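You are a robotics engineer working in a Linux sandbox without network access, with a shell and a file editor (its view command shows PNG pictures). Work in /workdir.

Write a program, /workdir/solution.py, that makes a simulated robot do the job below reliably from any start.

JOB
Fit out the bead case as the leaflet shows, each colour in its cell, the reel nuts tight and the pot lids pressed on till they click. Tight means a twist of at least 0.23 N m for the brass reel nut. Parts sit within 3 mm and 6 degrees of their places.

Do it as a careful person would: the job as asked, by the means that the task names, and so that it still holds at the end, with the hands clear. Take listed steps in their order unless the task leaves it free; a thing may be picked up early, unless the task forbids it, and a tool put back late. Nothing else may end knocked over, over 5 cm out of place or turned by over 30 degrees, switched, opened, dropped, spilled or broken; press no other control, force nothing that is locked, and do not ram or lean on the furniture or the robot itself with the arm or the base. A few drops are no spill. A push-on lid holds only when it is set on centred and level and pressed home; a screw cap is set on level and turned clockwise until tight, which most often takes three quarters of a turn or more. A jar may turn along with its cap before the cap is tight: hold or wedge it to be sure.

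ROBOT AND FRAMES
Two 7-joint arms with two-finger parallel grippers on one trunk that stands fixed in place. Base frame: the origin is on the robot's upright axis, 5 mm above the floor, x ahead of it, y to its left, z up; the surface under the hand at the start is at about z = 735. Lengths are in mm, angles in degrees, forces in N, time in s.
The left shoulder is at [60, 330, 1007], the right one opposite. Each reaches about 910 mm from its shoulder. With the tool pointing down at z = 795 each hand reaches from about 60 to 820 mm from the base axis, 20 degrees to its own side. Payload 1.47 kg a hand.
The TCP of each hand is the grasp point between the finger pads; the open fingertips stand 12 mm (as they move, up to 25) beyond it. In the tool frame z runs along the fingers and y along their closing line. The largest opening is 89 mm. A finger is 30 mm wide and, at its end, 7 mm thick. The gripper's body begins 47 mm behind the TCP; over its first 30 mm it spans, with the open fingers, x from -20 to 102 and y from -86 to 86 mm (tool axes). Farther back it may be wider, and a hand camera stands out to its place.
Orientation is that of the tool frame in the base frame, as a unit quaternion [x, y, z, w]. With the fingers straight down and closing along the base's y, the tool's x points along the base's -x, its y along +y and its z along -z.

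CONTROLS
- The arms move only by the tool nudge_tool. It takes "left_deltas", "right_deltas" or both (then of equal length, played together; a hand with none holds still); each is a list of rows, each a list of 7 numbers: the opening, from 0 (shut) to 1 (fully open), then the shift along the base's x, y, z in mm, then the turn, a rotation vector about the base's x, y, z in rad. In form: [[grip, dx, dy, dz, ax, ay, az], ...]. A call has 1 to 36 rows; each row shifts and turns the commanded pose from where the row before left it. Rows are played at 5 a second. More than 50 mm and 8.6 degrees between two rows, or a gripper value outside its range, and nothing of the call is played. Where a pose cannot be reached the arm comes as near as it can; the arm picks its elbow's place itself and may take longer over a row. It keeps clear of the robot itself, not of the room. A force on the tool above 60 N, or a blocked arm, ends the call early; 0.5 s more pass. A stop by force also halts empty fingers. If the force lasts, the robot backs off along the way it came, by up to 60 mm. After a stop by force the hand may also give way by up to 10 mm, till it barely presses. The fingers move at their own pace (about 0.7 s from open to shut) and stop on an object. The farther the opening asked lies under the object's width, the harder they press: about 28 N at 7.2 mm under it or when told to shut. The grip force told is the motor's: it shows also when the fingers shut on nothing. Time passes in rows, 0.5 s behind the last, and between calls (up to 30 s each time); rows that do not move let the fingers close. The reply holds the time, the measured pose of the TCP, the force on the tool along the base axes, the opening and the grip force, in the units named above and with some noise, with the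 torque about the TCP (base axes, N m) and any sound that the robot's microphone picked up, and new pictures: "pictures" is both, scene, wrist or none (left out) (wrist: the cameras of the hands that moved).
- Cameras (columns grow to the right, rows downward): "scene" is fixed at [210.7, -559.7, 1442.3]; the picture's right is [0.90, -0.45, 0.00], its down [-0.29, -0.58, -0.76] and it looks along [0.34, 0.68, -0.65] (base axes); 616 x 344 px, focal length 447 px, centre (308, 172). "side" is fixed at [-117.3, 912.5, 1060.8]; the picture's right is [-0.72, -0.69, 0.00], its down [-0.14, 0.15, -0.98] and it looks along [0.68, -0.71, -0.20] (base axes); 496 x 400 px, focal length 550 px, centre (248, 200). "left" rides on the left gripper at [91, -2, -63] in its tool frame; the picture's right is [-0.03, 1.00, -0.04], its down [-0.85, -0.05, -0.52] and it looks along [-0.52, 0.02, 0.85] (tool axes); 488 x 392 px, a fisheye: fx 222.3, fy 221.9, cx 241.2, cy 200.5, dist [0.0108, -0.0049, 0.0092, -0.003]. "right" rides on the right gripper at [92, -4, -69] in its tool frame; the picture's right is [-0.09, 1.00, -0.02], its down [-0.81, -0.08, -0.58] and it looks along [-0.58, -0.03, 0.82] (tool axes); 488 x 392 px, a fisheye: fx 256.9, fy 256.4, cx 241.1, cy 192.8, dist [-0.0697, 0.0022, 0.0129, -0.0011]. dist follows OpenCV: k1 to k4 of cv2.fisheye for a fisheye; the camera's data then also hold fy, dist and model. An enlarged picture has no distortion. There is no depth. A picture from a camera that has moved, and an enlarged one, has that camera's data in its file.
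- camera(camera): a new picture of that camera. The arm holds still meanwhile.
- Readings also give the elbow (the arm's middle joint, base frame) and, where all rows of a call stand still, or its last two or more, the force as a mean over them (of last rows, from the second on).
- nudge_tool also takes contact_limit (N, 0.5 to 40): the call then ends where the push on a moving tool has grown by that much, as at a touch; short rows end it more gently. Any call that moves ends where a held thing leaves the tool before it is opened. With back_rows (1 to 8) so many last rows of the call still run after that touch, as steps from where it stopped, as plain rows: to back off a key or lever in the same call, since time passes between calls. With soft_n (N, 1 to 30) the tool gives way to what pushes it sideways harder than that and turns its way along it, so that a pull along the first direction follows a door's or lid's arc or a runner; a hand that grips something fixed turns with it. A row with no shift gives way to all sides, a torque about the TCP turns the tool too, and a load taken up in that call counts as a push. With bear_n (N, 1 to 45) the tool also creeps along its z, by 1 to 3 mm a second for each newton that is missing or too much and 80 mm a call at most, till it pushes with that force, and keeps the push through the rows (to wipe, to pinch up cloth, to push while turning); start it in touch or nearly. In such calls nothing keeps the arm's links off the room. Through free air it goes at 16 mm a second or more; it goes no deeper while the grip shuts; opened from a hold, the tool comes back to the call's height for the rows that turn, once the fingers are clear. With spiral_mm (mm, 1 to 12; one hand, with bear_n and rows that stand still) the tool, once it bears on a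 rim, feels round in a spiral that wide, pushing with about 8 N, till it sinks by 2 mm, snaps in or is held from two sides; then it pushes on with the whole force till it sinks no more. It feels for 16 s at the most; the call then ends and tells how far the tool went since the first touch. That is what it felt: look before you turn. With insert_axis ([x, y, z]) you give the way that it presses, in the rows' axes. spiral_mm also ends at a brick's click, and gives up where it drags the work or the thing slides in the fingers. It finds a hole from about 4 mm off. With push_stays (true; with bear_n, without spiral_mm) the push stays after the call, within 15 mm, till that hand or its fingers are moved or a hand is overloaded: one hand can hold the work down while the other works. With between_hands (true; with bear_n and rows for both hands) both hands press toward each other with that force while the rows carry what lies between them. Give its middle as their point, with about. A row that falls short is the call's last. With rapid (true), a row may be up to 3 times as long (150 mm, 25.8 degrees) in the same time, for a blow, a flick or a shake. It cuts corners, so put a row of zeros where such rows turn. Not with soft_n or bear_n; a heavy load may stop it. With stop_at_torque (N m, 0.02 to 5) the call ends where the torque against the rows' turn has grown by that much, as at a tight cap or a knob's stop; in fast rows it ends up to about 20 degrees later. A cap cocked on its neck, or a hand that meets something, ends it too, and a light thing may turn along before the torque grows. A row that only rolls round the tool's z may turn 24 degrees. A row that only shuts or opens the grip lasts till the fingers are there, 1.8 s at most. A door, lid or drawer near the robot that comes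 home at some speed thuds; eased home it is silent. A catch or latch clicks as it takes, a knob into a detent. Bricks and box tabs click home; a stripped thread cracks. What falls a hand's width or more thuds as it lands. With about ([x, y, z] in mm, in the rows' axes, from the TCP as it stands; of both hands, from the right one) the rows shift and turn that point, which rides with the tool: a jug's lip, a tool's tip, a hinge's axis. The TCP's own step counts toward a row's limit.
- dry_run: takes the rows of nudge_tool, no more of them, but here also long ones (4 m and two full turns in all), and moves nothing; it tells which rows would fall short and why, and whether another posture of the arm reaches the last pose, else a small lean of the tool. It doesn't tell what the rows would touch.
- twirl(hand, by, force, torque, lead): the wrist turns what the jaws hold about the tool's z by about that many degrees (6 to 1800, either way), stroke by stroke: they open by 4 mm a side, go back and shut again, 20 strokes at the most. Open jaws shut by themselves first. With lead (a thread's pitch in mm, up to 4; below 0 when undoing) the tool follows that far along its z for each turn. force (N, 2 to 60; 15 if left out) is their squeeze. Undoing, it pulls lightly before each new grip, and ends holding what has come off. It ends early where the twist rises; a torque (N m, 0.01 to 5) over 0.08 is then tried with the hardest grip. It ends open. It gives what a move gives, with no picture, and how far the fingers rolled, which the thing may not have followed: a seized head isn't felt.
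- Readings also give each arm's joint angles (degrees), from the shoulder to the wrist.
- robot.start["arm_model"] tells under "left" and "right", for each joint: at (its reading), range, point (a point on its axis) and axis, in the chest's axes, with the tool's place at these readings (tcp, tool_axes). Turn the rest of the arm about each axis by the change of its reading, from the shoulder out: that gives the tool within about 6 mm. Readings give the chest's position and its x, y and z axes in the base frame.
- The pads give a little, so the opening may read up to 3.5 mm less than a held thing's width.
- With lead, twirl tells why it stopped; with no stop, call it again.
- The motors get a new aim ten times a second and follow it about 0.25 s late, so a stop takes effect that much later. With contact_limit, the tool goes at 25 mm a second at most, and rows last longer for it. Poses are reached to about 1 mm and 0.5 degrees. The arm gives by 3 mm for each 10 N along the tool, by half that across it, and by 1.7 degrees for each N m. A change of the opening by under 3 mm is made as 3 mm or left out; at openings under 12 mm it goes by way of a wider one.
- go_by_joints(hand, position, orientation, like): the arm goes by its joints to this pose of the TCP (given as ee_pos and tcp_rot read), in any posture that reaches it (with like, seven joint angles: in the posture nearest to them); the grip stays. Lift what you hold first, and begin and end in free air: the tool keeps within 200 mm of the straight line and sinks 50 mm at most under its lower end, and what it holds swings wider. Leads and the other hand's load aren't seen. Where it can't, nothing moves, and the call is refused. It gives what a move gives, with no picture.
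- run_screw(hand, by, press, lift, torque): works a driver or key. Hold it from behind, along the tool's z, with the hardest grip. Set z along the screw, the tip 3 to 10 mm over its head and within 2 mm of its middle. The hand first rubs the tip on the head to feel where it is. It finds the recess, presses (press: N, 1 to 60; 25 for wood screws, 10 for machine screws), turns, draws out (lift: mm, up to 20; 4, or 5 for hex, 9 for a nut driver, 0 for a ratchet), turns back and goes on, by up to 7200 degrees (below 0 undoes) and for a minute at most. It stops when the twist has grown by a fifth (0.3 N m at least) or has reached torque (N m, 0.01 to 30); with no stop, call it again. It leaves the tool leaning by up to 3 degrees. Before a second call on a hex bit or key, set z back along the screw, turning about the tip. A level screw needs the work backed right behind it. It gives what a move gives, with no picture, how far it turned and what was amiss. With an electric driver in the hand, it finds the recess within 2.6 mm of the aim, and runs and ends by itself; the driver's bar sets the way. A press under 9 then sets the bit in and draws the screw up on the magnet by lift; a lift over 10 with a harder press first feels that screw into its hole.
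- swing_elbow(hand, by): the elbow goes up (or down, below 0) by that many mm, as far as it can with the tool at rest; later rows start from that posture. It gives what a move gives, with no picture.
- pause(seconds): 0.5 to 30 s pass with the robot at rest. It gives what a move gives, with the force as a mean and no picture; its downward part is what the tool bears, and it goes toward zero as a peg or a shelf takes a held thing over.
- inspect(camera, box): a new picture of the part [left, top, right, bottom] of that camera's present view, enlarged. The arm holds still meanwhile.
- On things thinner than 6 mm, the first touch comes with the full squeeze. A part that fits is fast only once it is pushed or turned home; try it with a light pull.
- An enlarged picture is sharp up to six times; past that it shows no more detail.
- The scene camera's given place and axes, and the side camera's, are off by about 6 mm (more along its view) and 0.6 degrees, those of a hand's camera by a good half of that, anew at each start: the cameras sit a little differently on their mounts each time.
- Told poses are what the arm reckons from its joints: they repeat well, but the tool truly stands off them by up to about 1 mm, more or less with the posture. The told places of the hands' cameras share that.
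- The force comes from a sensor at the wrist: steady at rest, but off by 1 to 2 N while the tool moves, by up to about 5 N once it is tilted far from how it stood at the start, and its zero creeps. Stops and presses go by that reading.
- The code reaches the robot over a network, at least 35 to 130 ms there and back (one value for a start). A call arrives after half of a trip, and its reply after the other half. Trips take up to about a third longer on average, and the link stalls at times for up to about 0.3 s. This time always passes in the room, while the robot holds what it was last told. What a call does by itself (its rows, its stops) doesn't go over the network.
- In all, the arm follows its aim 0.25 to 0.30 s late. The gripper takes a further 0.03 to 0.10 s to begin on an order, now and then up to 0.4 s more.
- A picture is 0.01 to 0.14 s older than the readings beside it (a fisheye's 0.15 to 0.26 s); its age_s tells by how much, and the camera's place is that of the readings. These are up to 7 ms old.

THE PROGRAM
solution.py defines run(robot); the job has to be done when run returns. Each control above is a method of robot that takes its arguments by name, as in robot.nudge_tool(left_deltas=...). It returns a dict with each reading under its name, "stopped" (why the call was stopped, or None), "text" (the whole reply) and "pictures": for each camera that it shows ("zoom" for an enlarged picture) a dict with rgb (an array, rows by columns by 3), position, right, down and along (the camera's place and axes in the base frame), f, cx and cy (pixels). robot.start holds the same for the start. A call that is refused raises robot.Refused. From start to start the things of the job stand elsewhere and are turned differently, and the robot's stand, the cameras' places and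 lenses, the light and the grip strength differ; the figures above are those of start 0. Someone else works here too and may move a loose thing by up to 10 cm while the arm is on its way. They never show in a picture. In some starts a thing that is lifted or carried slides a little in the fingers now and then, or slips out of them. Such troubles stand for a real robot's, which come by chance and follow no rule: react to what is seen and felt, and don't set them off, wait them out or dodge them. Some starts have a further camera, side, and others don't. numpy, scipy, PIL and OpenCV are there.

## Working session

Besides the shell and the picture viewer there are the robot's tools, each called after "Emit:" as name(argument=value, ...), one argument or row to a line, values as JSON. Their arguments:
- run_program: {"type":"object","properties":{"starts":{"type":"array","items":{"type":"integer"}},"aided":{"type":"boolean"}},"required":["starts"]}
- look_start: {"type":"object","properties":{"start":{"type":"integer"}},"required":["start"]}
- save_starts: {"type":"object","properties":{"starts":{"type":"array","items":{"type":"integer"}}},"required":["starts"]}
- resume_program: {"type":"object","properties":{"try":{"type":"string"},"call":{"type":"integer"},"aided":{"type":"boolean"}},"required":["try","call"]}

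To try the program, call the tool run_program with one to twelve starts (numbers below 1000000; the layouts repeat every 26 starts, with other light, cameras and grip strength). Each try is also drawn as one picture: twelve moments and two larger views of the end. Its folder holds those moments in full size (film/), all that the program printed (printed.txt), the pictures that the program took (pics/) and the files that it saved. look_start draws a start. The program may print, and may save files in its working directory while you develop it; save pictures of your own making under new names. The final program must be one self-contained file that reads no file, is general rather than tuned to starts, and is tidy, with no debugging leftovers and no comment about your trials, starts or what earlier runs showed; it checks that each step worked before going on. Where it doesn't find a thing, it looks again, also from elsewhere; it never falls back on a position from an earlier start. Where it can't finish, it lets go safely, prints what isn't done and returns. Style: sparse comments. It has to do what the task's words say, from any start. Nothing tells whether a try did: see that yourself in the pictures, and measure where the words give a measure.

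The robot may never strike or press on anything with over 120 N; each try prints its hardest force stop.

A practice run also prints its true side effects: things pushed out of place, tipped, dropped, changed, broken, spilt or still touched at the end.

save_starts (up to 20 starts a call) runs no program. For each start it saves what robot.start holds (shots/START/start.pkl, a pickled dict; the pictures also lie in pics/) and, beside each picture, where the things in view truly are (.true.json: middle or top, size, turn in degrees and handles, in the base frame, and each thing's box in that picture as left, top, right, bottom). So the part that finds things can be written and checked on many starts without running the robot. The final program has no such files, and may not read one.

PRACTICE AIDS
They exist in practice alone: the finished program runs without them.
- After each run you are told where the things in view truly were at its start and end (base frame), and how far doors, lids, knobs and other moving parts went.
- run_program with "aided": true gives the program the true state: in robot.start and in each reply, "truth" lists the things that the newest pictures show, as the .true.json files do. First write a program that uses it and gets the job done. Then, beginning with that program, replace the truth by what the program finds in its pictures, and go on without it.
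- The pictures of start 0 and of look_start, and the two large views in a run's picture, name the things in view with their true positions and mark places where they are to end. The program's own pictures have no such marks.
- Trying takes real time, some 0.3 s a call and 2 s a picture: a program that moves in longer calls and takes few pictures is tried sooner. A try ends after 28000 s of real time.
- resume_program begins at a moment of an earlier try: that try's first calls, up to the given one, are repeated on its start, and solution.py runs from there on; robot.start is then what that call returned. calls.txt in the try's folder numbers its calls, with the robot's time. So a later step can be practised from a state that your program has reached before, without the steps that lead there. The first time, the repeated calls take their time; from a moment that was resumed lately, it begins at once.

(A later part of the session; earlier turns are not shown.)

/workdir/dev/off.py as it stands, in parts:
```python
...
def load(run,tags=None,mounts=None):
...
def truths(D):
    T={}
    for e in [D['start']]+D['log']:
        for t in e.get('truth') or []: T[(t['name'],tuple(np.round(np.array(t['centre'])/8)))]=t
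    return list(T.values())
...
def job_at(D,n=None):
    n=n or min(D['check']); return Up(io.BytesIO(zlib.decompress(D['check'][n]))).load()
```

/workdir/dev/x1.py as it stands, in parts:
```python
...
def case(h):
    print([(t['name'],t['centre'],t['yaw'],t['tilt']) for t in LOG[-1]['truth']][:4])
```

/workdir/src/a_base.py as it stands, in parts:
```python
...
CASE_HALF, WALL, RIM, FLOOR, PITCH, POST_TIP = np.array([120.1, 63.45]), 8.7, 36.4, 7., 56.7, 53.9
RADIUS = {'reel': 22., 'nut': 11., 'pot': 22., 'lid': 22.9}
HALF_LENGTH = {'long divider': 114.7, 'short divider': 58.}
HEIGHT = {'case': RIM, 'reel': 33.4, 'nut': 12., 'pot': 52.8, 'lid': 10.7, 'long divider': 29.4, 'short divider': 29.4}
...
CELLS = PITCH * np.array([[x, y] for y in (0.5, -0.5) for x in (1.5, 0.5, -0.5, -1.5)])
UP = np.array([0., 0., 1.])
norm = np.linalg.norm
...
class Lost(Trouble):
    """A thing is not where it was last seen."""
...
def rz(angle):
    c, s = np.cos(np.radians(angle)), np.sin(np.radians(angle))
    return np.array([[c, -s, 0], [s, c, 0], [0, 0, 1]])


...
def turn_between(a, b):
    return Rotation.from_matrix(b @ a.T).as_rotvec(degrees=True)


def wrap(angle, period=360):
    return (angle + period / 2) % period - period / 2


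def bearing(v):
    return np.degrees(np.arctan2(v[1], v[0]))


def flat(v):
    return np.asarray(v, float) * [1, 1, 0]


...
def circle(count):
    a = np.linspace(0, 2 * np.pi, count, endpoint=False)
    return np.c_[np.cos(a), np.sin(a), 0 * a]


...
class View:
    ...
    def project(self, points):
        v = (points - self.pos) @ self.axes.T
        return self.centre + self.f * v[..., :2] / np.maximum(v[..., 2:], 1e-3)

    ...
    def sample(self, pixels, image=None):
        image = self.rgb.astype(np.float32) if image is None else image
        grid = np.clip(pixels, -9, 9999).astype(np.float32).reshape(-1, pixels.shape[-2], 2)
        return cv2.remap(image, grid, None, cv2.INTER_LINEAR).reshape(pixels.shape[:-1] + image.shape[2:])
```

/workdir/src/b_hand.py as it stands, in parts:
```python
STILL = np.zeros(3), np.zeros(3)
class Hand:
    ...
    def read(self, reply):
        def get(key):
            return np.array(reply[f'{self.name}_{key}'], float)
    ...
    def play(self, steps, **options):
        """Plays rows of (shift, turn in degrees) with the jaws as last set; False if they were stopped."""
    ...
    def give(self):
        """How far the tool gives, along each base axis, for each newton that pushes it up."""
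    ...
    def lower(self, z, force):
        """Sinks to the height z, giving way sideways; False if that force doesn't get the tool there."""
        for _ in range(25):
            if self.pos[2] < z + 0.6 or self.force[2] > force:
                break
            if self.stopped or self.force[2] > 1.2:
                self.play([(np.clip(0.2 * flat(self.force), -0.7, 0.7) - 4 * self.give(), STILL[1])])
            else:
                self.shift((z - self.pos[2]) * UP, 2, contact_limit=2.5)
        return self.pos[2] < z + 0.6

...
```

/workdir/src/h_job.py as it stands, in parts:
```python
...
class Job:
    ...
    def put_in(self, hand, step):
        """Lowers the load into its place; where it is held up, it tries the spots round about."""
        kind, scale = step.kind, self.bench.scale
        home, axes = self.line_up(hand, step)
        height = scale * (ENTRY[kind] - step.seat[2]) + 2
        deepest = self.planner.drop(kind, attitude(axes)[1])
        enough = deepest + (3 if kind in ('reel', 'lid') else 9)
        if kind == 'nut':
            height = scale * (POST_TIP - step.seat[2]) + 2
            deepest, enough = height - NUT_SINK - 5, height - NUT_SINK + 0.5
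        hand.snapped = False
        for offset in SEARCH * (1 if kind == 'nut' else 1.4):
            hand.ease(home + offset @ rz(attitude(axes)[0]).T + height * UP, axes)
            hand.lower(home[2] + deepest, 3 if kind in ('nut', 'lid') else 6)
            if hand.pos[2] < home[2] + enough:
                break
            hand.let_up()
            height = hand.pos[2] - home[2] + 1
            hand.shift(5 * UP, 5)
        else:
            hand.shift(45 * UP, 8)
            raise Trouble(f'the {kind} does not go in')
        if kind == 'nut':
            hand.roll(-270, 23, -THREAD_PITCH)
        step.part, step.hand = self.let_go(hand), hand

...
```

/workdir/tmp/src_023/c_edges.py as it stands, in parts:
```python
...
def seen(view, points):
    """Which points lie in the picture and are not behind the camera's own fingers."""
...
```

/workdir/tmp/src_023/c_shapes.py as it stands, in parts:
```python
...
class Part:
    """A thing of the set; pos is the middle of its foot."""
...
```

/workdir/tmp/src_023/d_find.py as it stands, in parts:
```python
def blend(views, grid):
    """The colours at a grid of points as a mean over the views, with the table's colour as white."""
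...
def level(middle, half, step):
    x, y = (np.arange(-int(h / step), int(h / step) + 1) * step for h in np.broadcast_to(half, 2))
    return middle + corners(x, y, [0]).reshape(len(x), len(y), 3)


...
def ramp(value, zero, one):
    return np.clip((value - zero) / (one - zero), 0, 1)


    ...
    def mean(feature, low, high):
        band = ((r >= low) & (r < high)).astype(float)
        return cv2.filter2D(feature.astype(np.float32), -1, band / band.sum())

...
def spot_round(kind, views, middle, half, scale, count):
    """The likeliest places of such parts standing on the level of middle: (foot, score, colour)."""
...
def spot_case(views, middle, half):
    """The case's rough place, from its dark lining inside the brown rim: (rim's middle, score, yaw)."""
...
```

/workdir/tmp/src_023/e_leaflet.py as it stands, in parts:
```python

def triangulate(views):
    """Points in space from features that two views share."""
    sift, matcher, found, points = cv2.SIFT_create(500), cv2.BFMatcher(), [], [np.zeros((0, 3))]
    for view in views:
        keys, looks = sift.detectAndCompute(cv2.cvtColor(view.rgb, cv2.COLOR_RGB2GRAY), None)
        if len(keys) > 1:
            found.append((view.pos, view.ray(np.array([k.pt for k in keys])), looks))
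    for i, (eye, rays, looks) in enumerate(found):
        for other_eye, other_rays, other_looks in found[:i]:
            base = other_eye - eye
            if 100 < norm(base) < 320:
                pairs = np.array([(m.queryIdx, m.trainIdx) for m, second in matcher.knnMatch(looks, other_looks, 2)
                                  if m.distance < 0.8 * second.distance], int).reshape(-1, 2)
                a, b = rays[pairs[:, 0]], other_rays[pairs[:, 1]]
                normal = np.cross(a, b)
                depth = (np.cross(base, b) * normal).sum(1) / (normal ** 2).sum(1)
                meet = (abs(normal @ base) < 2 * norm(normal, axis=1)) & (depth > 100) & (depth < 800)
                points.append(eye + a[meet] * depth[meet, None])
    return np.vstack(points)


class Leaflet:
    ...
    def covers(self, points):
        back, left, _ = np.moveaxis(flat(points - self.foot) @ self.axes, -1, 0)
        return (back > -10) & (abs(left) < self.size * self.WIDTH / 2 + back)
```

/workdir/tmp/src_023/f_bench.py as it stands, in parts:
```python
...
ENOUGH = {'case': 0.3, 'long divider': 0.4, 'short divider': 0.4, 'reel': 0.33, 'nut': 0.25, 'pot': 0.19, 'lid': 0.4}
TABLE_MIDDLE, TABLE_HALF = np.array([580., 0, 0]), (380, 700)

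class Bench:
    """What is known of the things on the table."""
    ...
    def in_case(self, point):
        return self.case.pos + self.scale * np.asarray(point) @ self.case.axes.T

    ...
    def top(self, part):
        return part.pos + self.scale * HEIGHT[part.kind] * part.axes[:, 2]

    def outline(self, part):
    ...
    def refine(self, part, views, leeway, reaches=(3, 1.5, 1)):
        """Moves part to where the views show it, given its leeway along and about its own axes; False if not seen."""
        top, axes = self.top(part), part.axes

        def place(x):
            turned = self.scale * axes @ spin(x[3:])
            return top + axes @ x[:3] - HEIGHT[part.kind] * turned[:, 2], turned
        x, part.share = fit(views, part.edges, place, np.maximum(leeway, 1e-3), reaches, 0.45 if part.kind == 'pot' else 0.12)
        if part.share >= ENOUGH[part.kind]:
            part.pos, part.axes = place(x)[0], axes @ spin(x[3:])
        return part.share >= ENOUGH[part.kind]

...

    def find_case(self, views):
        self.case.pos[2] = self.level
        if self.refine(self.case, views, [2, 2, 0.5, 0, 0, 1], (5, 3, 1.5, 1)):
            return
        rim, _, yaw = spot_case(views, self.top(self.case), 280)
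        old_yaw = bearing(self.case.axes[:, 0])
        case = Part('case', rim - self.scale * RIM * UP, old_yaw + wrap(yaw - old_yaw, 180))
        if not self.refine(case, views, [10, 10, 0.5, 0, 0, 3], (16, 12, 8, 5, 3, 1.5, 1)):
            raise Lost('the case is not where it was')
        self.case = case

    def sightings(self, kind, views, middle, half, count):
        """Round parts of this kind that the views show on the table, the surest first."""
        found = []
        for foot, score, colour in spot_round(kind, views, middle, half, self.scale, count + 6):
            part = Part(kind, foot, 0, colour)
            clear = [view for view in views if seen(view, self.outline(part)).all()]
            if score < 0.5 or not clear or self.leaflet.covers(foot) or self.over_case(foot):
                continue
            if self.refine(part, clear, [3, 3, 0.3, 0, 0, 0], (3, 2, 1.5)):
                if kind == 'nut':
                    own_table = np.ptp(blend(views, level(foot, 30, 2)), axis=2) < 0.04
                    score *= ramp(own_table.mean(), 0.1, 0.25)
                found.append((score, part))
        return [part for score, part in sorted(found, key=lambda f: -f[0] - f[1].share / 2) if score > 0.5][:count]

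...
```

View /workdir/tmp/a.png

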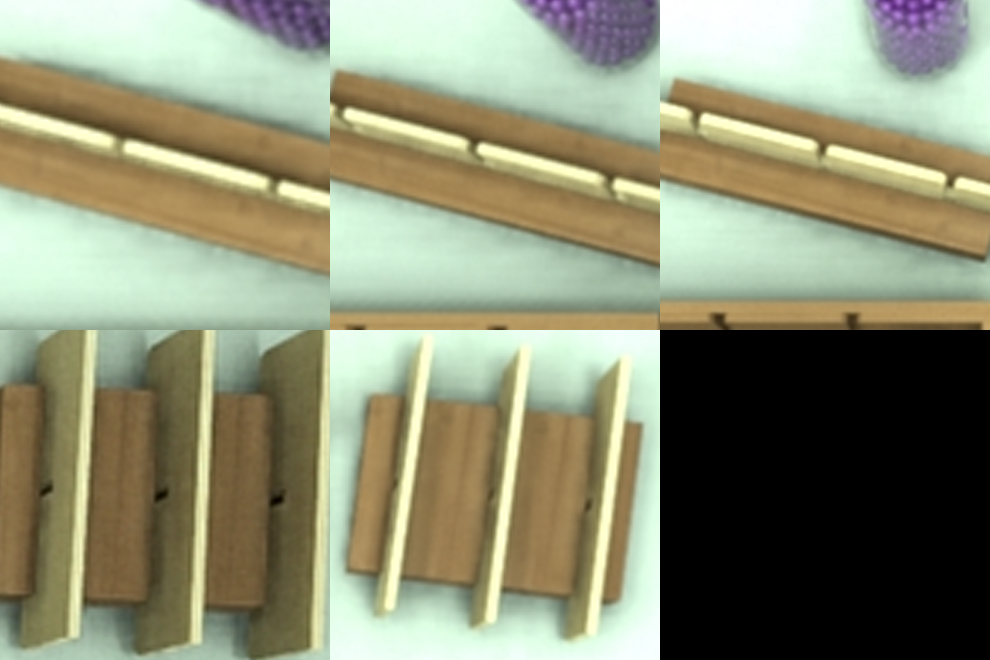

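```bash
cd /workdir; cat > dev/q1.py <<'P'
exec(open('/workdir/dev/off.py').read())
for run in sorted(glob.glob('/workdir/runs/02[39]_*')):
  D,V=load(run,['look_over']); J=job_at(D); b=J.bench; V=V[:24]; out=[]
  for foot,score,col in spot_round('nut',V,TABLE_MIDDLE+b.level*UP,TABLE_HALF,b.scale,5):
    p=Part('nut',foot); clear=[v for v in V if seen(v,b.outline(p)).all()]
    if score<.5 or not clear or b.leaflet.covers(foot) or not b.refine(p,clear,[3,3,.3,0,0,0],(3,2,1.5)): continue
    im=blend(V,level(foot,30,2)).reshape(-1,3); own=(np.ptp(im,axis=1)<0.04).mean(); im=im[im.min(1)>.6*np.percentile(im.min(1),80)]; c=np.median(im/im.mean(1)[:,None],0)
    out.append(f"{foot[:2].round()} d{norm(foot-b.case.pos):.0f} s{score:.2f} own{own:.2f} g{1000*(c[1]-1):.0f} rb{1000*(c[0]-c[2]):.0f} |")
  print(run[-2:],(1000*(np.array([D['tints'][h][1] for h in('left','right')])-1)).round(),*out)
P
python dev/q1.py | sed -E 's/\. +/ /g; s/\.\]/]/g; s/\[ /[/g'
```

```text
26 [82 79] [400 -285] d405 s0.93 own0.82 g0 rb-4 | [576 -405] d513 s0.91 own0.00 g-52 rb-28 | [318 188] d212 s0.86 own0.78 g-2 rb-9 |
28 [70 73] [662 -414] d470 s0.87 own0.00 g-73 rb-89 | [525 -154] d184 s0.87 own0.72 g-0 rb-0 | [384 -162] d229 s0.84 own0.77 g-1 rb-8 |
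30 [73 78] [440 270] d321 s0.93 own0.76 g-0 rb-7 | [639 -124] d158 s0.93 own0.72 g2 rb3 | [588 -521] d484 s0.92 own0.00 g-65 rb-77 |
32 [82 81] [609 -460] d389 s0.92 own0.62 g5 rb4 | [489 129] d221 s0.89 own0.76 g-1 rb-7 | [528 -525] d456 s0.89 own0.00 g-55 rb-40 |
34 [22 28] [548 -310] d331 s0.90 own0.79 g1 rb-7 | [639 398] d394 s0.89 own0.80 g1 rb-8 | [641 -575] d579 s0.88 own0.00 g-44 rb-11 |
36 [60 69] [522 -74] d245 s0.93 own0.76 g-1 rb-10 | [512 538] d390 s0.91 own0.78 g-1 rb-11 | [691 -341] d507 s0.86 own0.00 g-64 rb-17 |
53 [14 9] [468 -92] d254 s0.93 own0.80 g-1 rb-3 | [434 68] d152 s0.91 own0.81 g-1 rb-7 | [706 -394] d552 s0.89 own0.00 g-55 rb-26 |
55 [83 83] [568 11] d207 s0.90 own0.75 g-1 rb3 | [446 -616] d432 s0.87 own0.00 g-64 rb-46 | [404 -8] d222 s0.87 own0.76 g-1 rb-4 |
27 [108 102] [435 66] d153 s0.92 own0.82 g1 rb-11 | [469 -92] d254 s0.89 own0.82 g1 rb-6 | [708 -394] d553 s0.88 own0.00 g-62 rb-79 |
29 [136 135] [566 11] d206 s0.90 own0.73 g3 rb2 | [404 -8] d221 s0.83 own0.76 g-0 rb-6 |
31 [44 40] [734 180] d273 s0.90 own0.78 g0 rb-7 | [419 -338] d333 s0.90 own0.81 g-1 rb-2 | [572 -558] d501 s0.89 own0.00 g-43 rb-25 |
33 [76 88] [620 -282] d198 s0.91 own0.77 g1 rb-0 | [620 152] d237 s0.91 own0.74 g1 rb1 | [596 -514] d429 s0.88 own0.00 g-49 rb-24 |
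35 [80 83] [611 352] d382 s0.93 own0.74 g1 rb-8 | [460 -369] d356 s0.92 own0.78 g-1 rb-5 | [569 -466] d449 s0.91 own0.00 g-59 rb-45 |
37 [77 95] [462 -299] d386 s0.93 own0.81 g-0 rb-4 | [591 -220] d309 s0.92 own0.77 g1 rb-0 | [725 -375] d499 s0.87 own0.00 g-60 rb-22 |
52 [90 91] [399 -286] d406 s0.93 own0.80 g1 rb-1 | [575 -406] d513 s0.92 own0.00 g-69 rb-73 | [319 186] d211 s0.78 own0.77 g-1 rb-8 |
54 [74 83] [525 -152] d184 s0.92 own0.73 g-1 rb1 | [664 -411] d469 s0.90 own0.00 g-60 rb-71 | [384 -161] d229 s0.85 own0.76 g-0 rb-6 |
56 [88 89] [638 -124] d157 s0.94 own0.72 g1 rb1 | [439 270] d321 s0.93 own0.77 g-1 rb-8 | [588 -521] d484 s0.91 own0.00 g-52 rb-22 |
58 [46 66] [609 -459] d389 s0.92 own0.58 g3 rb5 | [529 -524] d456 s0.91 own0.00 g-47 rb-18 | [489 131] d222 s0.89 own0.74 g-0 rb-7 |
60 [81 72] [640 398] d393 s0.90 own0.81 g-2 rb-8 | [548 -309] d330 s0.90 own0.18 g-31 rb-0 | [641 -574] d578 s0.86 own0.01 g-52 rb3 | [865 -654] d692 s0.62 own0.16 g-28 rb49 |
63 [80 78] [464 -300] d387 s0.94 own0.80 g0 rb-4 | [592 -221] d310 s0.93 own0.76 g2 rb-1 | [726 -375] d498 s0.89 own0.00 g-71 rb-25 |
```

```bash
cd /workdir; cat > dev/q1.py <<'P'
exec(open('/workdir/dev/off.py').read())
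for run in ['029_start60','029_start58','029_start31','023_start53','023_start34']:
  D,V=load(run,['look_over']); J=job_at(D); b=J.bench; V=V[:24]
  for foot,score,col in spot_round('nut',V,TABLE_MIDDLE+b.level*UP,TABLE_HALF,b.scale,5):
    p=Part('nut',foot); clear=[v for v in V if seen(v,b.outline(p)).all()]
    if score<.5 or not clear or b.leaflet.covers(foot) or not b.refine(p,clear,[3,3,.3,0,0,0],(3,2,1.5)): continue
    ring=foot+26*circle(40); o=[]
    for v in clear:
        c=v.sample(v.project(ring)); o.append(f"{(np.ptp(c/c.mean(1)[:,None].clip(1)-v.hand.tint,axis=1)<.04).mean():.2f}/{np.median(c[:,1]):.0f}")
    print(run[-2:],foot[:2].round(),*o)
P
python dev/q1.py
```

```text
60 [640. 398.] 1.00/235 1.00/252 1.00/254 1.00/234 1.00/251 1.00/237 0.00/255
60 [ 548. -309.] 1.00/239 1.00/223 0.00/255 0.00/255 0.00/255 0.00/255 0.00/255 0.80/239 0.93/253 0.00/255
60 [ 641. -574.] 0.00/255 0.00/255 0.00/255 0.00/255 0.00/235
60 [ 865. -654.] 0.00/171 0.03/217
58 [ 609. -459.] 1.00/208 0.90/225 1.00/229 0.78/213 0.62/206 0.78/212 1.00/173
58 [ 529. -524.] 0.00/221 0.00/238 0.00/220 0.00/216 0.00/224 0.00/182 0.00/197
58 [489. 131.] 1.00/242 1.00/242 1.00/239 0.70/247 0.97/242 0.70/234 1.00/240 1.00/222 0.97/246 1.00/228 0.95/219
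31 [734. 180.] 1.00/170 1.00/177 1.00/155 1.00/183 1.00/185
31 [ 419. -338.] 1.00/175 1.00/200 1.00/175 1.00/197
31 [ 572. -558.] 0.00/185 0.00/178 0.00/178 0.00/190 0.00/161
53 [468. -92.] 1.00/217 1.00/200 1.00/213 1.00/202 1.00/189 1.00/186 1.00/180 1.00/167
53 [434.  68.] 1.00/205 1.00/221 1.00/209 1.00/200 1.00/192 1.00/168
53 [ 706. -394.] 0.00/207 0.00/177 0.00/175 0.00/164
34 [ 548. -310.] 0.90/246 1.00/218 1.00/238 0.88/227 0.82/227 1.00/214 0.88/209 1.00/219 1.00/209 1.00/230 1.00/185 1.00/183 1.00/198
34 [639. 398.] 1.00/224 1.00/221 1.00/249 1.00/230 1.00/210 1.00/229 1.00/226 1.00/230 1.00/210
34 [ 641. -575.] 0.00/233 0.00/196 0.00/217 0.00/216 0.00/201 0.00/182
```

```bash
cd /workdir; cat > dev/ed.py <<'P'
def sub(f,a,b):
    import glob
    f=glob.glob(f'/workdir/src/{f}*')[0]; s=open(f).read(); assert s.count(a)==1,(f,a,s.count(a)); open(f,'w').write(s.replace(a,b))
def between(f,a,b,new):
    import glob
    f=glob.glob(f'/workdir/src/{f}*')[0]; s=open(f).read(); i=s.index(a); j=s.index(b,i) if b else len(s); open(f,'w').write(s[:i]+new+s[j:])
P
python - <<'P'
exec(open('/workdir/dev/ed.py').read())
sub('f_',"""                if kind == 'nut':
                    own_table = np.ptp(blend(views, level(foot, 30, 2)), axis=2) < 0.04
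                    score *= ramp(own_table.mean(), 0.1, 0.25)
                found.append((score, part))
""","""                found.append((score * (on_own_table(foot, clear) if kind == 'nut' else 1), part))
""")
sub('d_',"def triangulate(views):",'''def on_own_table(foot, views):
    """1 if the top around foot has this table's tint, 0 if it is a neighbour's, and 0.7 if glare hides the tint."""
    tops = [(view.sample(view.project(foot + 26 * circle(40))) + 1, view.hand.tint) for view in views]
    shares = [(np.ptp(top / top.mean(1)[:, None] - tint, axis=1) < 0.04).mean() for top, tint in tops if np.median(top.max(1)) < 255]
    return ramp(max(shares), 0.1, 0.25) if shares else 0.7


def triangulate(views):''')
sub('f_',"reaches, 0.45 if part.kind == 'pot' else 0.12)","reaches, ROUGHNESS.get(part.kind, 0.12))")
sub('f_',"TABLE_MIDDLE, TABLE_HALF = ","ROUGHNESS = {'long divider': 0.2, 'short divider': 0.2, 'pot': 0.45}\nTABLE_MIDDLE, TABLE_HALF = ")
sub('b_',"""                self.play([(np.clip(0.2 * flat(self.force), -0.7, 0.7) - 4 * self.give(), STILL[1])])""",
"""                down = 4 * self.give() if self.force[2] > 1.2 else 1.5 * UP
                self.play([(np.clip(0.3 * flat(self.force), -0.7, 0.7) - down, STILL[1])])""")
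P
cat > dev/q2.py <<'P'
exec(open('/workdir/dev/off.py').read())
rng=np.random.default_rng(0); R={}
for run in sorted(glob.glob('/workdir/runs/029_*'))[int(sys.argv[1])::2]:
  D,V=load(run); J=job_at(D); b=J.bench; V={v.n:v for v in V}
  F=[f for f in D['fits'] if f['who'].startswith('find_case') and len(f['views'])==1]
  for f in F[::3]:
    vs=[V[n] for n in f['views']]; ref=Part('case',f['pos']); ref.axes=f['axes']
    for d in (4,8,14):
      off=d*rz(rng.uniform(0,360))[:,0]; dy=rng.normal()*d/5; res=[]
      for lee,re in (([2,2,.5,0,0,1],(5,3,1.5,1)),([6,6,.5,0,0,3],(16,12,8,5,3,1.5,1)),([6,6,.5,0,0,3],(10,10,7,5,3,1.5,1))):
        p=Part('case',f['pos']+off,bearing(f['axes'][:,0])+dy); b.refine(p,vs,lee,re); res.append((p.share,norm(b.outline(p)-b.outline(ref),axis=1).mean()))
      R.setdefault(d,[]).append([f['share'],*np.ravel(res)])
pickle.dump(R,open(f'/workdir/tmp/q2_{sys.argv[1]}.pkl','wb'))
P
python dev/q2.py 0 & python dev/q2.py 1; wait; python - <<'P'
import pickle,numpy as np
np.set_printoptions(precision=2,suppress=True,linewidth=200)
A=[pickle.load(open(f'/workdir/tmp/q2_{i}.pkl','rb')) for i in (0,1)]
for d in A[0]:
    R=np.array(A[0][d]+A[1][d]); S,E=R[:,1::2],R[:,2::2]; best=E[np.arange(len(E)),S.argmax(1)]; b2=E[np.arange(len(E)),S[:,:2].argmax(1)]
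    print(d,len(R),'wrong',(E>1).sum(0),'accepted wrong',((E>1)&(S>.3)).sum(0),'best of 3',(best>1).sum(),'best of 2',(b2>1).sum(),'true share pct',np.percentile(R[:,0],[0,5,50]))
    print(R[best>1][:6])
P
```

```text
4 169 wrong [67  5  2] accepted wrong [49  5  2] best of 3 2 best of 2 3 true share pct [0.4  0.51 0.69]
[[0.48 0.5  0.23 0.8  4.31 0.8  4.31]
 [0.44 0.43 0.38 0.5  9.1  0.43 0.05]]
8 169 wrong [168  24  45] accepted wrong [83 16 31] best of 3 21 best of 2 24 true share pct [0.4  0.51 0.69]
[[ 0.71  0.17  9.7   0.56  8.42  0.57  8.42]
 [ 0.53  0.43  8.44  0.53  0.03  0.54  8.56]
 [ 0.64  0.33  8.57  0.51  8.61  0.57  8.6 ]
 [ 0.54  0.48  8.53  0.23  8.05  0.27  8.05]
 [ 0.71  0.12 11.6   0.57  9.36  0.23 11.6 ]
 [ 0.73  0.34  7.62  0.26  8.    0.33  7.86]]
14 169 wrong [169  79 127] accepted wrong [49 44 73] best of 3 77 best of 2 79 true share pct [0.4  0.51 0.69]
[[ 0.9   0.63 16.04  0.69  8.53  0.7   8.53]
 [ 0.75  0.51 16.8   0.52 16.82  0.52 16.81]
 [ 0.5   0.15 14.43  0.12 14.43  0.14 14.43]
 [ 0.44  0.15 14.28  0.31  5.01  0.3   9.76]
 [ 0.79  0.59 11.81  0.67  8.46  0.67  8.46]
 [ 0.71  0.15 14.08  0.26 14.08  0.41 16.95]]Traceback (most recent call last):
  File "<stdin>", line 8, in <module>
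  File "<string>", line 3, in sub
AssertionError: ('/workdir/src/d_find.py', 'def triangulate(views):', 0)
```

```bash
cd /workdir; ls -la src; grep -n "def triangulate\|on_own_table" src/*.py; diff <(cat tmp/src_023/d_find.py) src/d_find.py | head
```

```text
total 100
drwxr-xr-x 2 agent agent  4096 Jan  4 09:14 .
drwxr-xr-x 9 agent agent  4096 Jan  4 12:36 ..
-rw-r--r-- 1 agent agent  4391 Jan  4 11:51 a_base.py
-rw-r--r-- 1 agent agent  9116 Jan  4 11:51 b_hand.py
-rw-r--r-- 1 agent agent  5245 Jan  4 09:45 c_edges.py
-rw-r--r-- 1 agent agent  2789 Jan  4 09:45 c_shapes.py
-rw-r--r-- 1 agent agent  6697 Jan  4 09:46 d_find.py
-rw-r--r-- 1 agent agent  4059 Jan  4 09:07 e_leaflet.py
-rw-r--r-- 1 agent agent  9302 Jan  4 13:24 f_bench.py
-rw-r--r-- 1 agent agent  9024 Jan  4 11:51 g_plan.py
-rw-r--r-- 1 agent agent 20895 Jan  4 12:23 h_job.py
src/e_leaflet.py:3:def triangulate(views):
src/f_bench.py:107:                found.append((score * (on_own_table(foot, clear) if kind == 'nut' else 1), part))
```

```bash
cd /workdir; cat >> src/d_find.py <<'P'


def on_own_table(foot, views):
    """1 if the top around foot has this table's tint, 0 if it is a neighbour's, and 0.7 if glare hides the tint."""
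    tops = [(view.sample(view.project(foot + 26 * circle(40))) + 1, view.hand.tint) for view in views]
    shares = [(np.ptp(top / top.mean(1)[:, None] - tint, axis=1) < 0.04).mean()
              for top, tint in tops if np.median(top.max(1)) < 255]
    return ramp(max(shares), 0.1, 0.25) if shares else 0.7
P
python - <<'P'
exec(open('/workdir/dev/ed.py').read())
sub('f_',"reaches, 0.45 if part.kind == 'pot' else 0.12)","reaches, ROUGHNESS.get(part.kind, 0.12))")
sub('f_',"TABLE_MIDDLE, TABLE_HALF = ","ROUGHNESS = {'long divider': 0.2, 'short divider': 0.2, 'pot': 0.45}\nTABLE_MIDDLE, TABLE_HALF = ")
sub('b_',"""                self.play([(np.clip(0.2 * flat(self.force), -0.7, 0.7) - 4 * self.give(), STILL[1])])""",
"""                down = 4 * self.give() if self.force[2] > 1.2 else 1.5 * UP
                self.play([(np.clip(0.3 * flat(self.force), -0.7, 0.7) - down, STILL[1])])""")
between('f_',"    def find_case(self, views):","    def sightings(",'''    def find_case(self, views):
        """Follows the case, which may have been dragged a little or moved altogether."""
        last, last_yaw = self.case.pos, bearing(self.case.axes[:, 0])

        def fitted(pos, yaw, leeway, reaches):
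            case = Part('case', [*pos[:2], self.level], yaw)
            self.refine(case, views, [leeway, leeway, 0.5, 0, 0, leeway / 2], reaches)
            return case

        def merit(case):
            return case.share - min(norm(case.pos - last) / 100, 0.12)
        rim, _, yaw = spot_case(views, self.top(self.case), 280)
        best = max([fitted(last, last_yaw, 2, NEAR), fitted(last, last_yaw, 6, FAR),
                    fitted(rim, last_yaw + wrap(yaw - last_yaw, 180), 10, FAR)], key=merit)
        best = max([best] + [fitted(best.pos + best.axes @ out, bearing(best.axes[:, 0]), 2, NEAR)
                             for out in self.scale * WALL * circle(4)], key=merit)
        if best.share < ENOUGH['case']:
            raise Lost('the case is not where it was')
        self.case = best

''')
sub('f_',"TABLE_MIDDLE, TABLE_HALF = ","NEAR, FAR = (5, 3, 1.5, 1), (16, 12, 8, 5, 3, 1.5, 1)\nTABLE_MIDDLE, TABLE_HALF = ")
P
cat > dev/q2.py <<'P'
exec(open('/workdir/dev/off.py').read())
rng=np.random.default_rng(0); R={}
for run in sorted(glob.glob('/workdir/runs/029_*'))[int(sys.argv[1])::2]:
  D,V=load(run); J=job_at(D); b=J.bench; V={v.n:v for v in V}
  F=[f for f in D['fits'] if f['who'].startswith('find_case') and len(f['views'])==1]
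  for f in F[::3]:
    vs=[V[n] for n in f['views']]; ref=Part('case',f['pos']); ref.axes=f['axes']
    for d in (0,4,8,14,50):
      off=d*rz(rng.uniform(0,360))[:,0]; dy=rng.normal()*min(d,25)/5; b.case=Part('case',f['pos']+off,bearing(f['axes'][:,0])+dy); t=time.process_time()
      try: b.find_case(vs); r=b.case.share,norm(b.outline(b.case)-b.outline(ref),axis=1).mean()
      except Lost: r=0,-1
      R.setdefault(d,[]).append([f['share'],*r,time.process_time()-t])
pickle.dump(R,open(f'/workdir/tmp/q2_{sys.argv[1]}.pkl','wb'))
P
export OMP_NUM_THREADS=1; python dev/q2.py 0 & python dev/q2.py 1; wait; python - <<'P'
import pickle,numpy as np
np.set_printoptions(precision=2,suppress=True,linewidth=200)
A=[pickle.load(open(f'/workdir/tmp/q2_{i}.pkl','rb')) for i in (0,1)]
for d in A[0]:
    R=np.array(A[0][d]+A[1][d]); print(d,len(R),'wrong',(R[:,2]>1).sum(),'lost',(R[:,2]<0).sum(),'t',R[:,3].mean().round(2),R[R[:,2]>1][:6,:3].tolist() and R[R[:,2]>1][:6,:3].ravel())
P
```

```text
0 169 wrong 1 lost 0 t 0.37 [0.48 0.8  4.32]
4 169 wrong 3 lost 0 t 0.37 [0.48 0.8  4.32 0.7  0.73 2.12 0.55 0.57 4.62]
8 169 wrong 11 lost 2 t 0.37 [0.47 0.44 8.61 0.74 0.7  8.56 0.53 0.54 8.54 0.59 0.57 8.58 0.55 0.55 9.33 0.52 0.54 4.42]
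14 169 wrong 30 lost 6 t 0.37 [  0.83   0.55  76.85   0.47   0.34  12.64   0.57   0.34   8.02   0.53   0.53   8.56   0.68   0.7  169.78   0.67   0.63  60.41]
50 169 wrong 33 lost 39 t 0.37 [ 0.83  0.65 54.92  0.72  0.61 32.53  0.71  0.49 55.02  0.61  0.39 48.69  0.69  0.6   4.73  0.61  0.58 56.43]
```

```bash
cd /workdir; python - <<'P'
exec(open('/workdir/dev/ed.py').read())
between('f_',"        def merit(case):","    def sightings(",'''        def merit(case):
            return case.share - min(norm(case.pos - last) / 60, 0.2)
        best = max(fitted(last, last_yaw, 2, NEAR), fitted(last, last_yaw, 6, FAR), key=merit)
        if best.share < 0.36 or len(views) > 2:
            rim, _, yaw = spot_case(views, self.top(self.case), 280)
            best = max(best, fitted(rim, last_yaw + wrap(yaw - last_yaw, 180), 10, FAR), key=merit)
        best = max(best, *(fitted(best.pos + best.axes @ out, bearing(best.axes[:, 0]), 2, NEAR)
                           for out in self.scale * WALL * circle(4)), key=merit)
        if best.share < ENOUGH['case']:
            raise Lost('the case is not where it was')
        self.case = best

''')
P
cat > dev/q2.py <<'P'
exec(open('/workdir/dev/off.py').read())
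n=0; FP={}; TP={}
for run in sorted(glob.glob('/workdir/runs/02[39]_*'))[int(sys.argv[1])::2]:
  D,V=load(run); J=job_at(D); b=J.bench; V={v.n:v for v in V}; last=None
  for f in D['fits']:
    vs=[V[k] for k in f['views']]
    if f['who'].startswith('find_case'):
      ref=Part('case',f['pos']); ref.axes=f['axes']; b.case=Part('case',f['p0'],bearing(f['a0'][:,0])); n+=1
      b.find_case(vs); e=norm(b.outline(b.case)-b.outline(ref),axis=1).mean()
      if e>.7: print(run[-2:],f['views'][-2:],round(f['share'],2),round(b.case.share,2),round(e,1))
    if f['who'].startswith('off_seat') and f['views']!=last:
      last=f['views']; nxt={'pot':('lid',46.4),'reel':('nut',33.4)}.get(f['kind'])
      def best(kind,pos,yaw,col):
        lee={'reel':[.5,.5,3,0,0,0],'nut':[.3,.3,3,0,0,0],'pot':[2,2,0,0,0,0],'lid':[2,2,.5,2,2,0]}.get(kind,[.3,.3,3,0,2,0]); o=[]
        for r in range(0,{'reel':45,'nut':10,'pot':1,'lid':1}.get(kind,30),4):
            p=Part(kind,pos+r*UP,yaw,col); b.refine(p,vs,lee); o.append(p.share)
        return max(o)
      TP.setdefault(f['kind'],[]).append(best(f['kind'],f['p0'],bearing(f['a0'][:,0]),f['colour']))
      if nxt: FP.setdefault(nxt[0],[]).append(best(nxt[0],f['p0']+b.scale*nxt[1]*UP,0,f['colour']))
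      if f['kind']=='long divider':
        FP.setdefault('short divider',[]).append(best('short divider',f['p0'],bearing(f['a0'][:,0])+90,f['colour']))
      if f['kind']=='short divider':
        for c in (0,1): FP.setdefault(['reel','pot'][c],[]).append(best(['reel','pot'][c],b.in_case([*CELLS[c],FLOOR]),0,[.9,.7,.1]))
print(n)
for k in TP: print(k,'true',np.percentile(TP[k],[0,10,50]),'false',np.percentile(FP.get(k,[0]),[50,90,100]))
P
export OMP_NUM_THREADS=1; python dev/q2.py 0 > tmp/o0 & python dev/q2.py 1 > tmp/o1; wait; cat tmp/o0 tmp/o1; cat dev/replay.py
```

```text
26 [217] 0.54 0.7 1.1
35 [215] 0.65 0.73 0.9
35 [307] 0.42 0.56 1.4
52 [814] 0.64 0.7 1.0
56 [116] 0.46 0.87 4.4
703
long divider true [0.79 0.81 0.86] false [0. 0. 0.]
short divider true [0.67 0.83 0.91] false [0.4  0.48 0.5 ]
reel true [0.81 0.87 1.  ] false [0.14 0.2  0.35]
nut true [0.61 0.68 0.75] false [0.16 0.21 0.24]
pot true [0.29 0.33 0.41] false [0.   0.05 0.16]
lid true [0.71 0.82 0.88] false [0.3  0.38 0.41]
37 [183] 0.5 0.79 4.8
37 [198] 0.47 0.8 4.5
37 [209] 0.48 0.8 4.3
37 [228] 0.46 0.8 4.4
54 [281] 0.46 0.55 1.7
565
long divider true [0.51 0.64 0.78] false [0. 0. 0.]
short divider true [0.75 0.76 0.88] false [0.42 0.48 0.54]
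reel true [0.54 0.7  0.99] false [0.12 0.17 0.23]
nut true [0.57 0.59 0.72] false [0.12 0.18 0.2 ]
pot true [0.26 0.31 0.4 ] false [0.   0.03 0.03]
lid true [0.69 0.76 0.85] false [0.29 0.35 0.38]
exec(open('/workdir/dev/off.py').read())
S={}
for run in sys.argv[1:]:
    D,V=load(run); V={v.n:v for v in V}; b=Bench.__new__(Bench); b.scale=D['scale']
    for f in D['fits']:
        if f['kind']=='case' or f['who'].startswith(('sight','take')): continue
        P=Part(f['kind'],f['p0'],0,f['colour']); P.axes=f['a0']; b.refine(P,[V[n] for n in f['views']],f['leeway'])
        S.setdefault((f['kind'][:5],f['who'].split('<')[0],len(f['views'])),[]).append([P.share,*(P.pos-f['p0'])@f['a0']])
for k in sorted(S): a=np.array(S[k]); print(k,len(a),f'{a[:,0].min():.2f}/{np.median(a[:,0]):.2f}',a[:,1:].mean(0),a[:,1:].std(0))
```

```bash
cd /workdir; cat > dev/replay.py <<'P'
exec(open('/workdir/dev/off.py').read())
S={}
for run in sorted(g for a in sys.argv[1:] for g in glob.glob(f'/workdir/runs/{a}*')):
    if run.endswith('029_start29'): continue
    D,V=load(run); V={v.n:v for v in V}; b=Bench.__new__(Bench); b.scale=D['scale']; T=truths(D)
    for f in D['fits']:
        who=f['who'].split('<')[0]
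        if f['kind']=='case' or who=='off_seat' or f['leeway'][4]==8 or not f['views']: continue
        P=Part(f['kind'],f['p0'],0,f['colour']); P.axes=f['a0']; stock=who.startswith(('sight','take'))
        if stock and f['share']<ENOUGH[f['kind']]*.8: continue
        if who=='see_load' and f['kind'] in HALF_LENGTH: b.refine(P,[V[n] for n in f['views']],[5,.5,.1,0,0,0],(8,4,2,1))
        else: b.refine(P,[V[n] for n in f['views']],f['leeway'],*([(3,2,1.5)] if stock else []))
        S.setdefault((f['kind'][:5],who,0 if stock else len(f['views'])),[]).append([P.share,*(P.pos-f['p0'])@f['a0']])
for k in sorted(S): a=np.array(S[k]); print(*k,len(a),np.sort(a[:,0])[:7],f'{np.median(a[:,0]):.2f}',*(['x',np.percentile(a[:,1],[0,5,50,95,100])] if k[1]=='see_load' else []))
P
python dev/replay.py 023 029
```

```text
lid grip 1 254 [0.02 0.69 0.72 0.74 0.75 0.76 0.77] 0.89
lid grip 2 126 [0.63 0.69 0.75 0.76 0.77 0.77 0.78] 0.88
lid see_load 1 209 [0.37 0.46 0.47 0.48 0.5  0.5  0.51] 0.76 x [-0.78 -0.61 -0.03  0.51  0.78]
lid sightings 0 272 [0.5  0.52 0.53 0.53 0.56 0.56 0.56] 0.68
long  grip 1 41 [0.39 0.48 0.49 0.57 0.57 0.6  0.61] 0.81
long  grip 2 20 [0.54 0.65 0.66 0.69 0.71 0.73 0.77] 0.80
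long  see_load 1 38 [0.53 0.58 0.65 0.68 0.68 0.72 0.74] 0.83 x [-0.32 -0.16  0.    1.15  2.49]
long  take_stock 0 26 [0.43 0.5  0.66 0.67 0.72 0.75 0.75] 0.78
nut grip 1 156 [0.   0.   0.24 0.59 0.61 0.62 0.63] 0.88
nut grip 2 76 [0.57 0.57 0.64 0.66 0.69 0.7  0.7 ] 0.82
nut see_load 1 70 [0.28 0.43 0.44 0.51 0.55 0.55 0.56] 0.80 x [-1.21 -0.71  0.09  0.63  1.09]
nut sightings 0 111 [0.19 0.21 0.21 0.22 0.22 0.25 0.25] 0.49
pot grip 1 246 [0.   0.   0.   0.   0.06 0.24 0.31] 0.59
pot grip 2 118 [0.31 0.32 0.36 0.38 0.38 0.38 0.38] 0.58
pot see_load 1 217 [0.17 0.19 0.19 0.2  0.2  0.2  0.2 ] 0.41 x [-2.1  -0.57 -0.01  0.54  0.77]
pot sightings 0 239 [0.16 0.22 0.23 0.23 0.25 0.25 0.25] 0.39
reel grip 1 80 [0.   0.   0.73 0.82 0.91 0.91 0.91] 0.98
reel grip 2 38 [0.7  0.89 0.91 0.91 0.93 0.93 0.93] 0.96
reel see_load 1 74 [0.3  0.56 0.59 0.6  0.74 0.78 0.8 ] 0.93 x [-0.78 -0.47  0.01  0.43  1.96]
reel sightings 0 59 [0.29 0.35 0.63 0.69 0.7  0.75 0.77] 0.86
short grip 1 112 [0.6  0.65 0.65 0.67 0.67 0.69 0.69] 0.85
short grip 2 56 [0.6  0.64 0.65 0.65 0.66 0.68 0.68] 0.83
short see_load 1 112 [0.43 0.45 0.47 0.47 0.48 0.48 0.5 ] 0.83 x [-0.61 -0.34  0.11  1.26  1.74]
short take_stock 0 78 [0.42 0.42 0.5  0.51 0.53 0.54 0.55] 0.77
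```

```bash
cd /workdir; cat > dev/q3.py <<'P'
exec(open('/workdir/dev/off.py').read())
for run in sorted(g for a in sys.argv[1:] for g in glob.glob(f'/workdir/runs/{a}*')):
    D=pickle.load(open(run+'/log.pkl','rb')); F=D['fits']
    for a,f in zip(F,F[1:]):
        if f['who'].startswith('see_load') and f['leeway'][4]>0 and f['kind'] in RADIUS:
            d=(f['pos']+f['axes'][:,2]*HEIGHT[f['kind']]-f['p0']-f['a0'][:,2]*HEIGHT[f['kind']])@f['a0']; t=(turn_between(f['a0'],f['axes'])@f['a0'])[1]
            if f['share']>a['share']+.08 and (norm(d)>2 or abs(t)>3): print(run[-11:],f['views'],f['kind'],round(a['share'],2),round(f['share'],2),d,round(t,1))
P
python dev/q3.py 023 029; python - <<'P'
exec(open('/workdir/dev/off.py').read())
D=pickle.load(open('/workdir/runs/029_start33/log.pkl','rb')); m=D['start']['arm_model']['right']; P=np.array(m['point']+[m['tcp']]); print(np.array(m['range']).ravel(), norm(np.diff(P,axis=0),axis=1)); print(np.array(m['axis']).ravel()); print(P.ravel(),m['at'])
P
```

```text
023_start28 [561] pot 0.28 0.42 [-2.03 -0.16 -1.65] -0.7
023_start30 [784] pot 0.39 0.48 [ 0.09 -0.09  2.69] -2.6
023_start32 [402] nut 0.51 0.75 [-2.15  0.13 -2.48] -0.2
023_start32 [404] nut 0.56 0.83 [1.74 0.26 2.03] 0.3
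023_start34 [236] reel 0.3 1.0 [-3.53 -0.6  -3.15] -1.3
023_start34 [634] pot 0.28 0.38 [-1.38 -0.09 -2.71] 0.8
023_start34 [657] pot 0.26 0.44 [-2.09 -0.75 -2.54] -1.3
023_start36 [665] nut 0.6 0.71 [-1.97 -0.15 -2.42] -0.2
023_start53 [272] nut 0.62 0.86 [-1.87  0.63 -2.18] -0.3
023_start53 [736] pot 0.2 0.29 [1.52 0.18 1.92] 1.0
023_start55 [789] pot 0.19 0.28 [-3.2  -0.03 -1.63] -0.3
029_start27 [472] nut 0.72 0.84 [-1.49  0.18 -1.41] 0.5
029_start27 [672] pot 0.39 0.59 [5.21 0.69 3.28] 4.3
029_start31 [687] pot 0.34 0.43 [ 2.3  -0.81  2.11] 2.2
029_start31 [824] lid 0.46 0.54 [ 1.64 -0.81  1.96] -2.2
029_start37 [845] pot 0.24 0.35 [1.72 0.13 2.26] 0.2
029_start54 [691] pot 0.26 0.61 [-0.98  0.17 -4.24] -2.5
029_start54 [849] pot 0.34 0.57 [-0.08  0.09 -3.95] 0.5
029_start56 [682] pot 0.2 0.32 [-1.26  0.47 -2.09] 0.3
029_start58 [312] nut 0.44 0.64 [-1.95  0.24 -2.4 ] 1.0
029_start58 [432] nut 0.28 0.89 [-2.65  0.07 -2.15] -0.6
029_start58 [594] pot 0.28 0.36 [-1.34 -0.12 -3.54] 0.3
029_start58 [627] pot 0.34 0.48 [ 3.95 -0.22  2.47] 3.4
029_start60 [362] nut 0.43 0.67 [-2.12  0.03 -1.95] 0.7
029_start63 [897] pot 0.34 0.49 [-0.62  0.44  2.69] -3.1
029_start63 [1061] pot 0.29 0.38 [-2.59  0.19 -0.89] -1.7
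029_start63 [1164] lid 0.37 0.74 [-0.23  0.26  5.87] -0.1
[-175.  175. -116.  118. -175.  175.   -3.  181. -175.  175.  -95.  178. -175.  175.] [  0.   293.03  52.47 351.14   0.   123.23 149.8 ]
[ 0.    0.    1.   -0.91  0.41  0.   -0.12 -0.27  0.95 -0.51  0.84  0.17  0.82  0.54 -0.17 -0.55  0.84 -0.    0.   -0.   -1.  ]
[  60.  -330.     0.    60.  -330.     0.    23.5 -410.1  279.5   68.1 -385.6  292.3  369.1 -205.5  308.6  369.1 -205.5  308.6  432.7 -163.9  211.6  432.7 -164.    61.8] [65.5, -17.49, -35.41, 114.46, -10.18, 80.11, -146.84]
```

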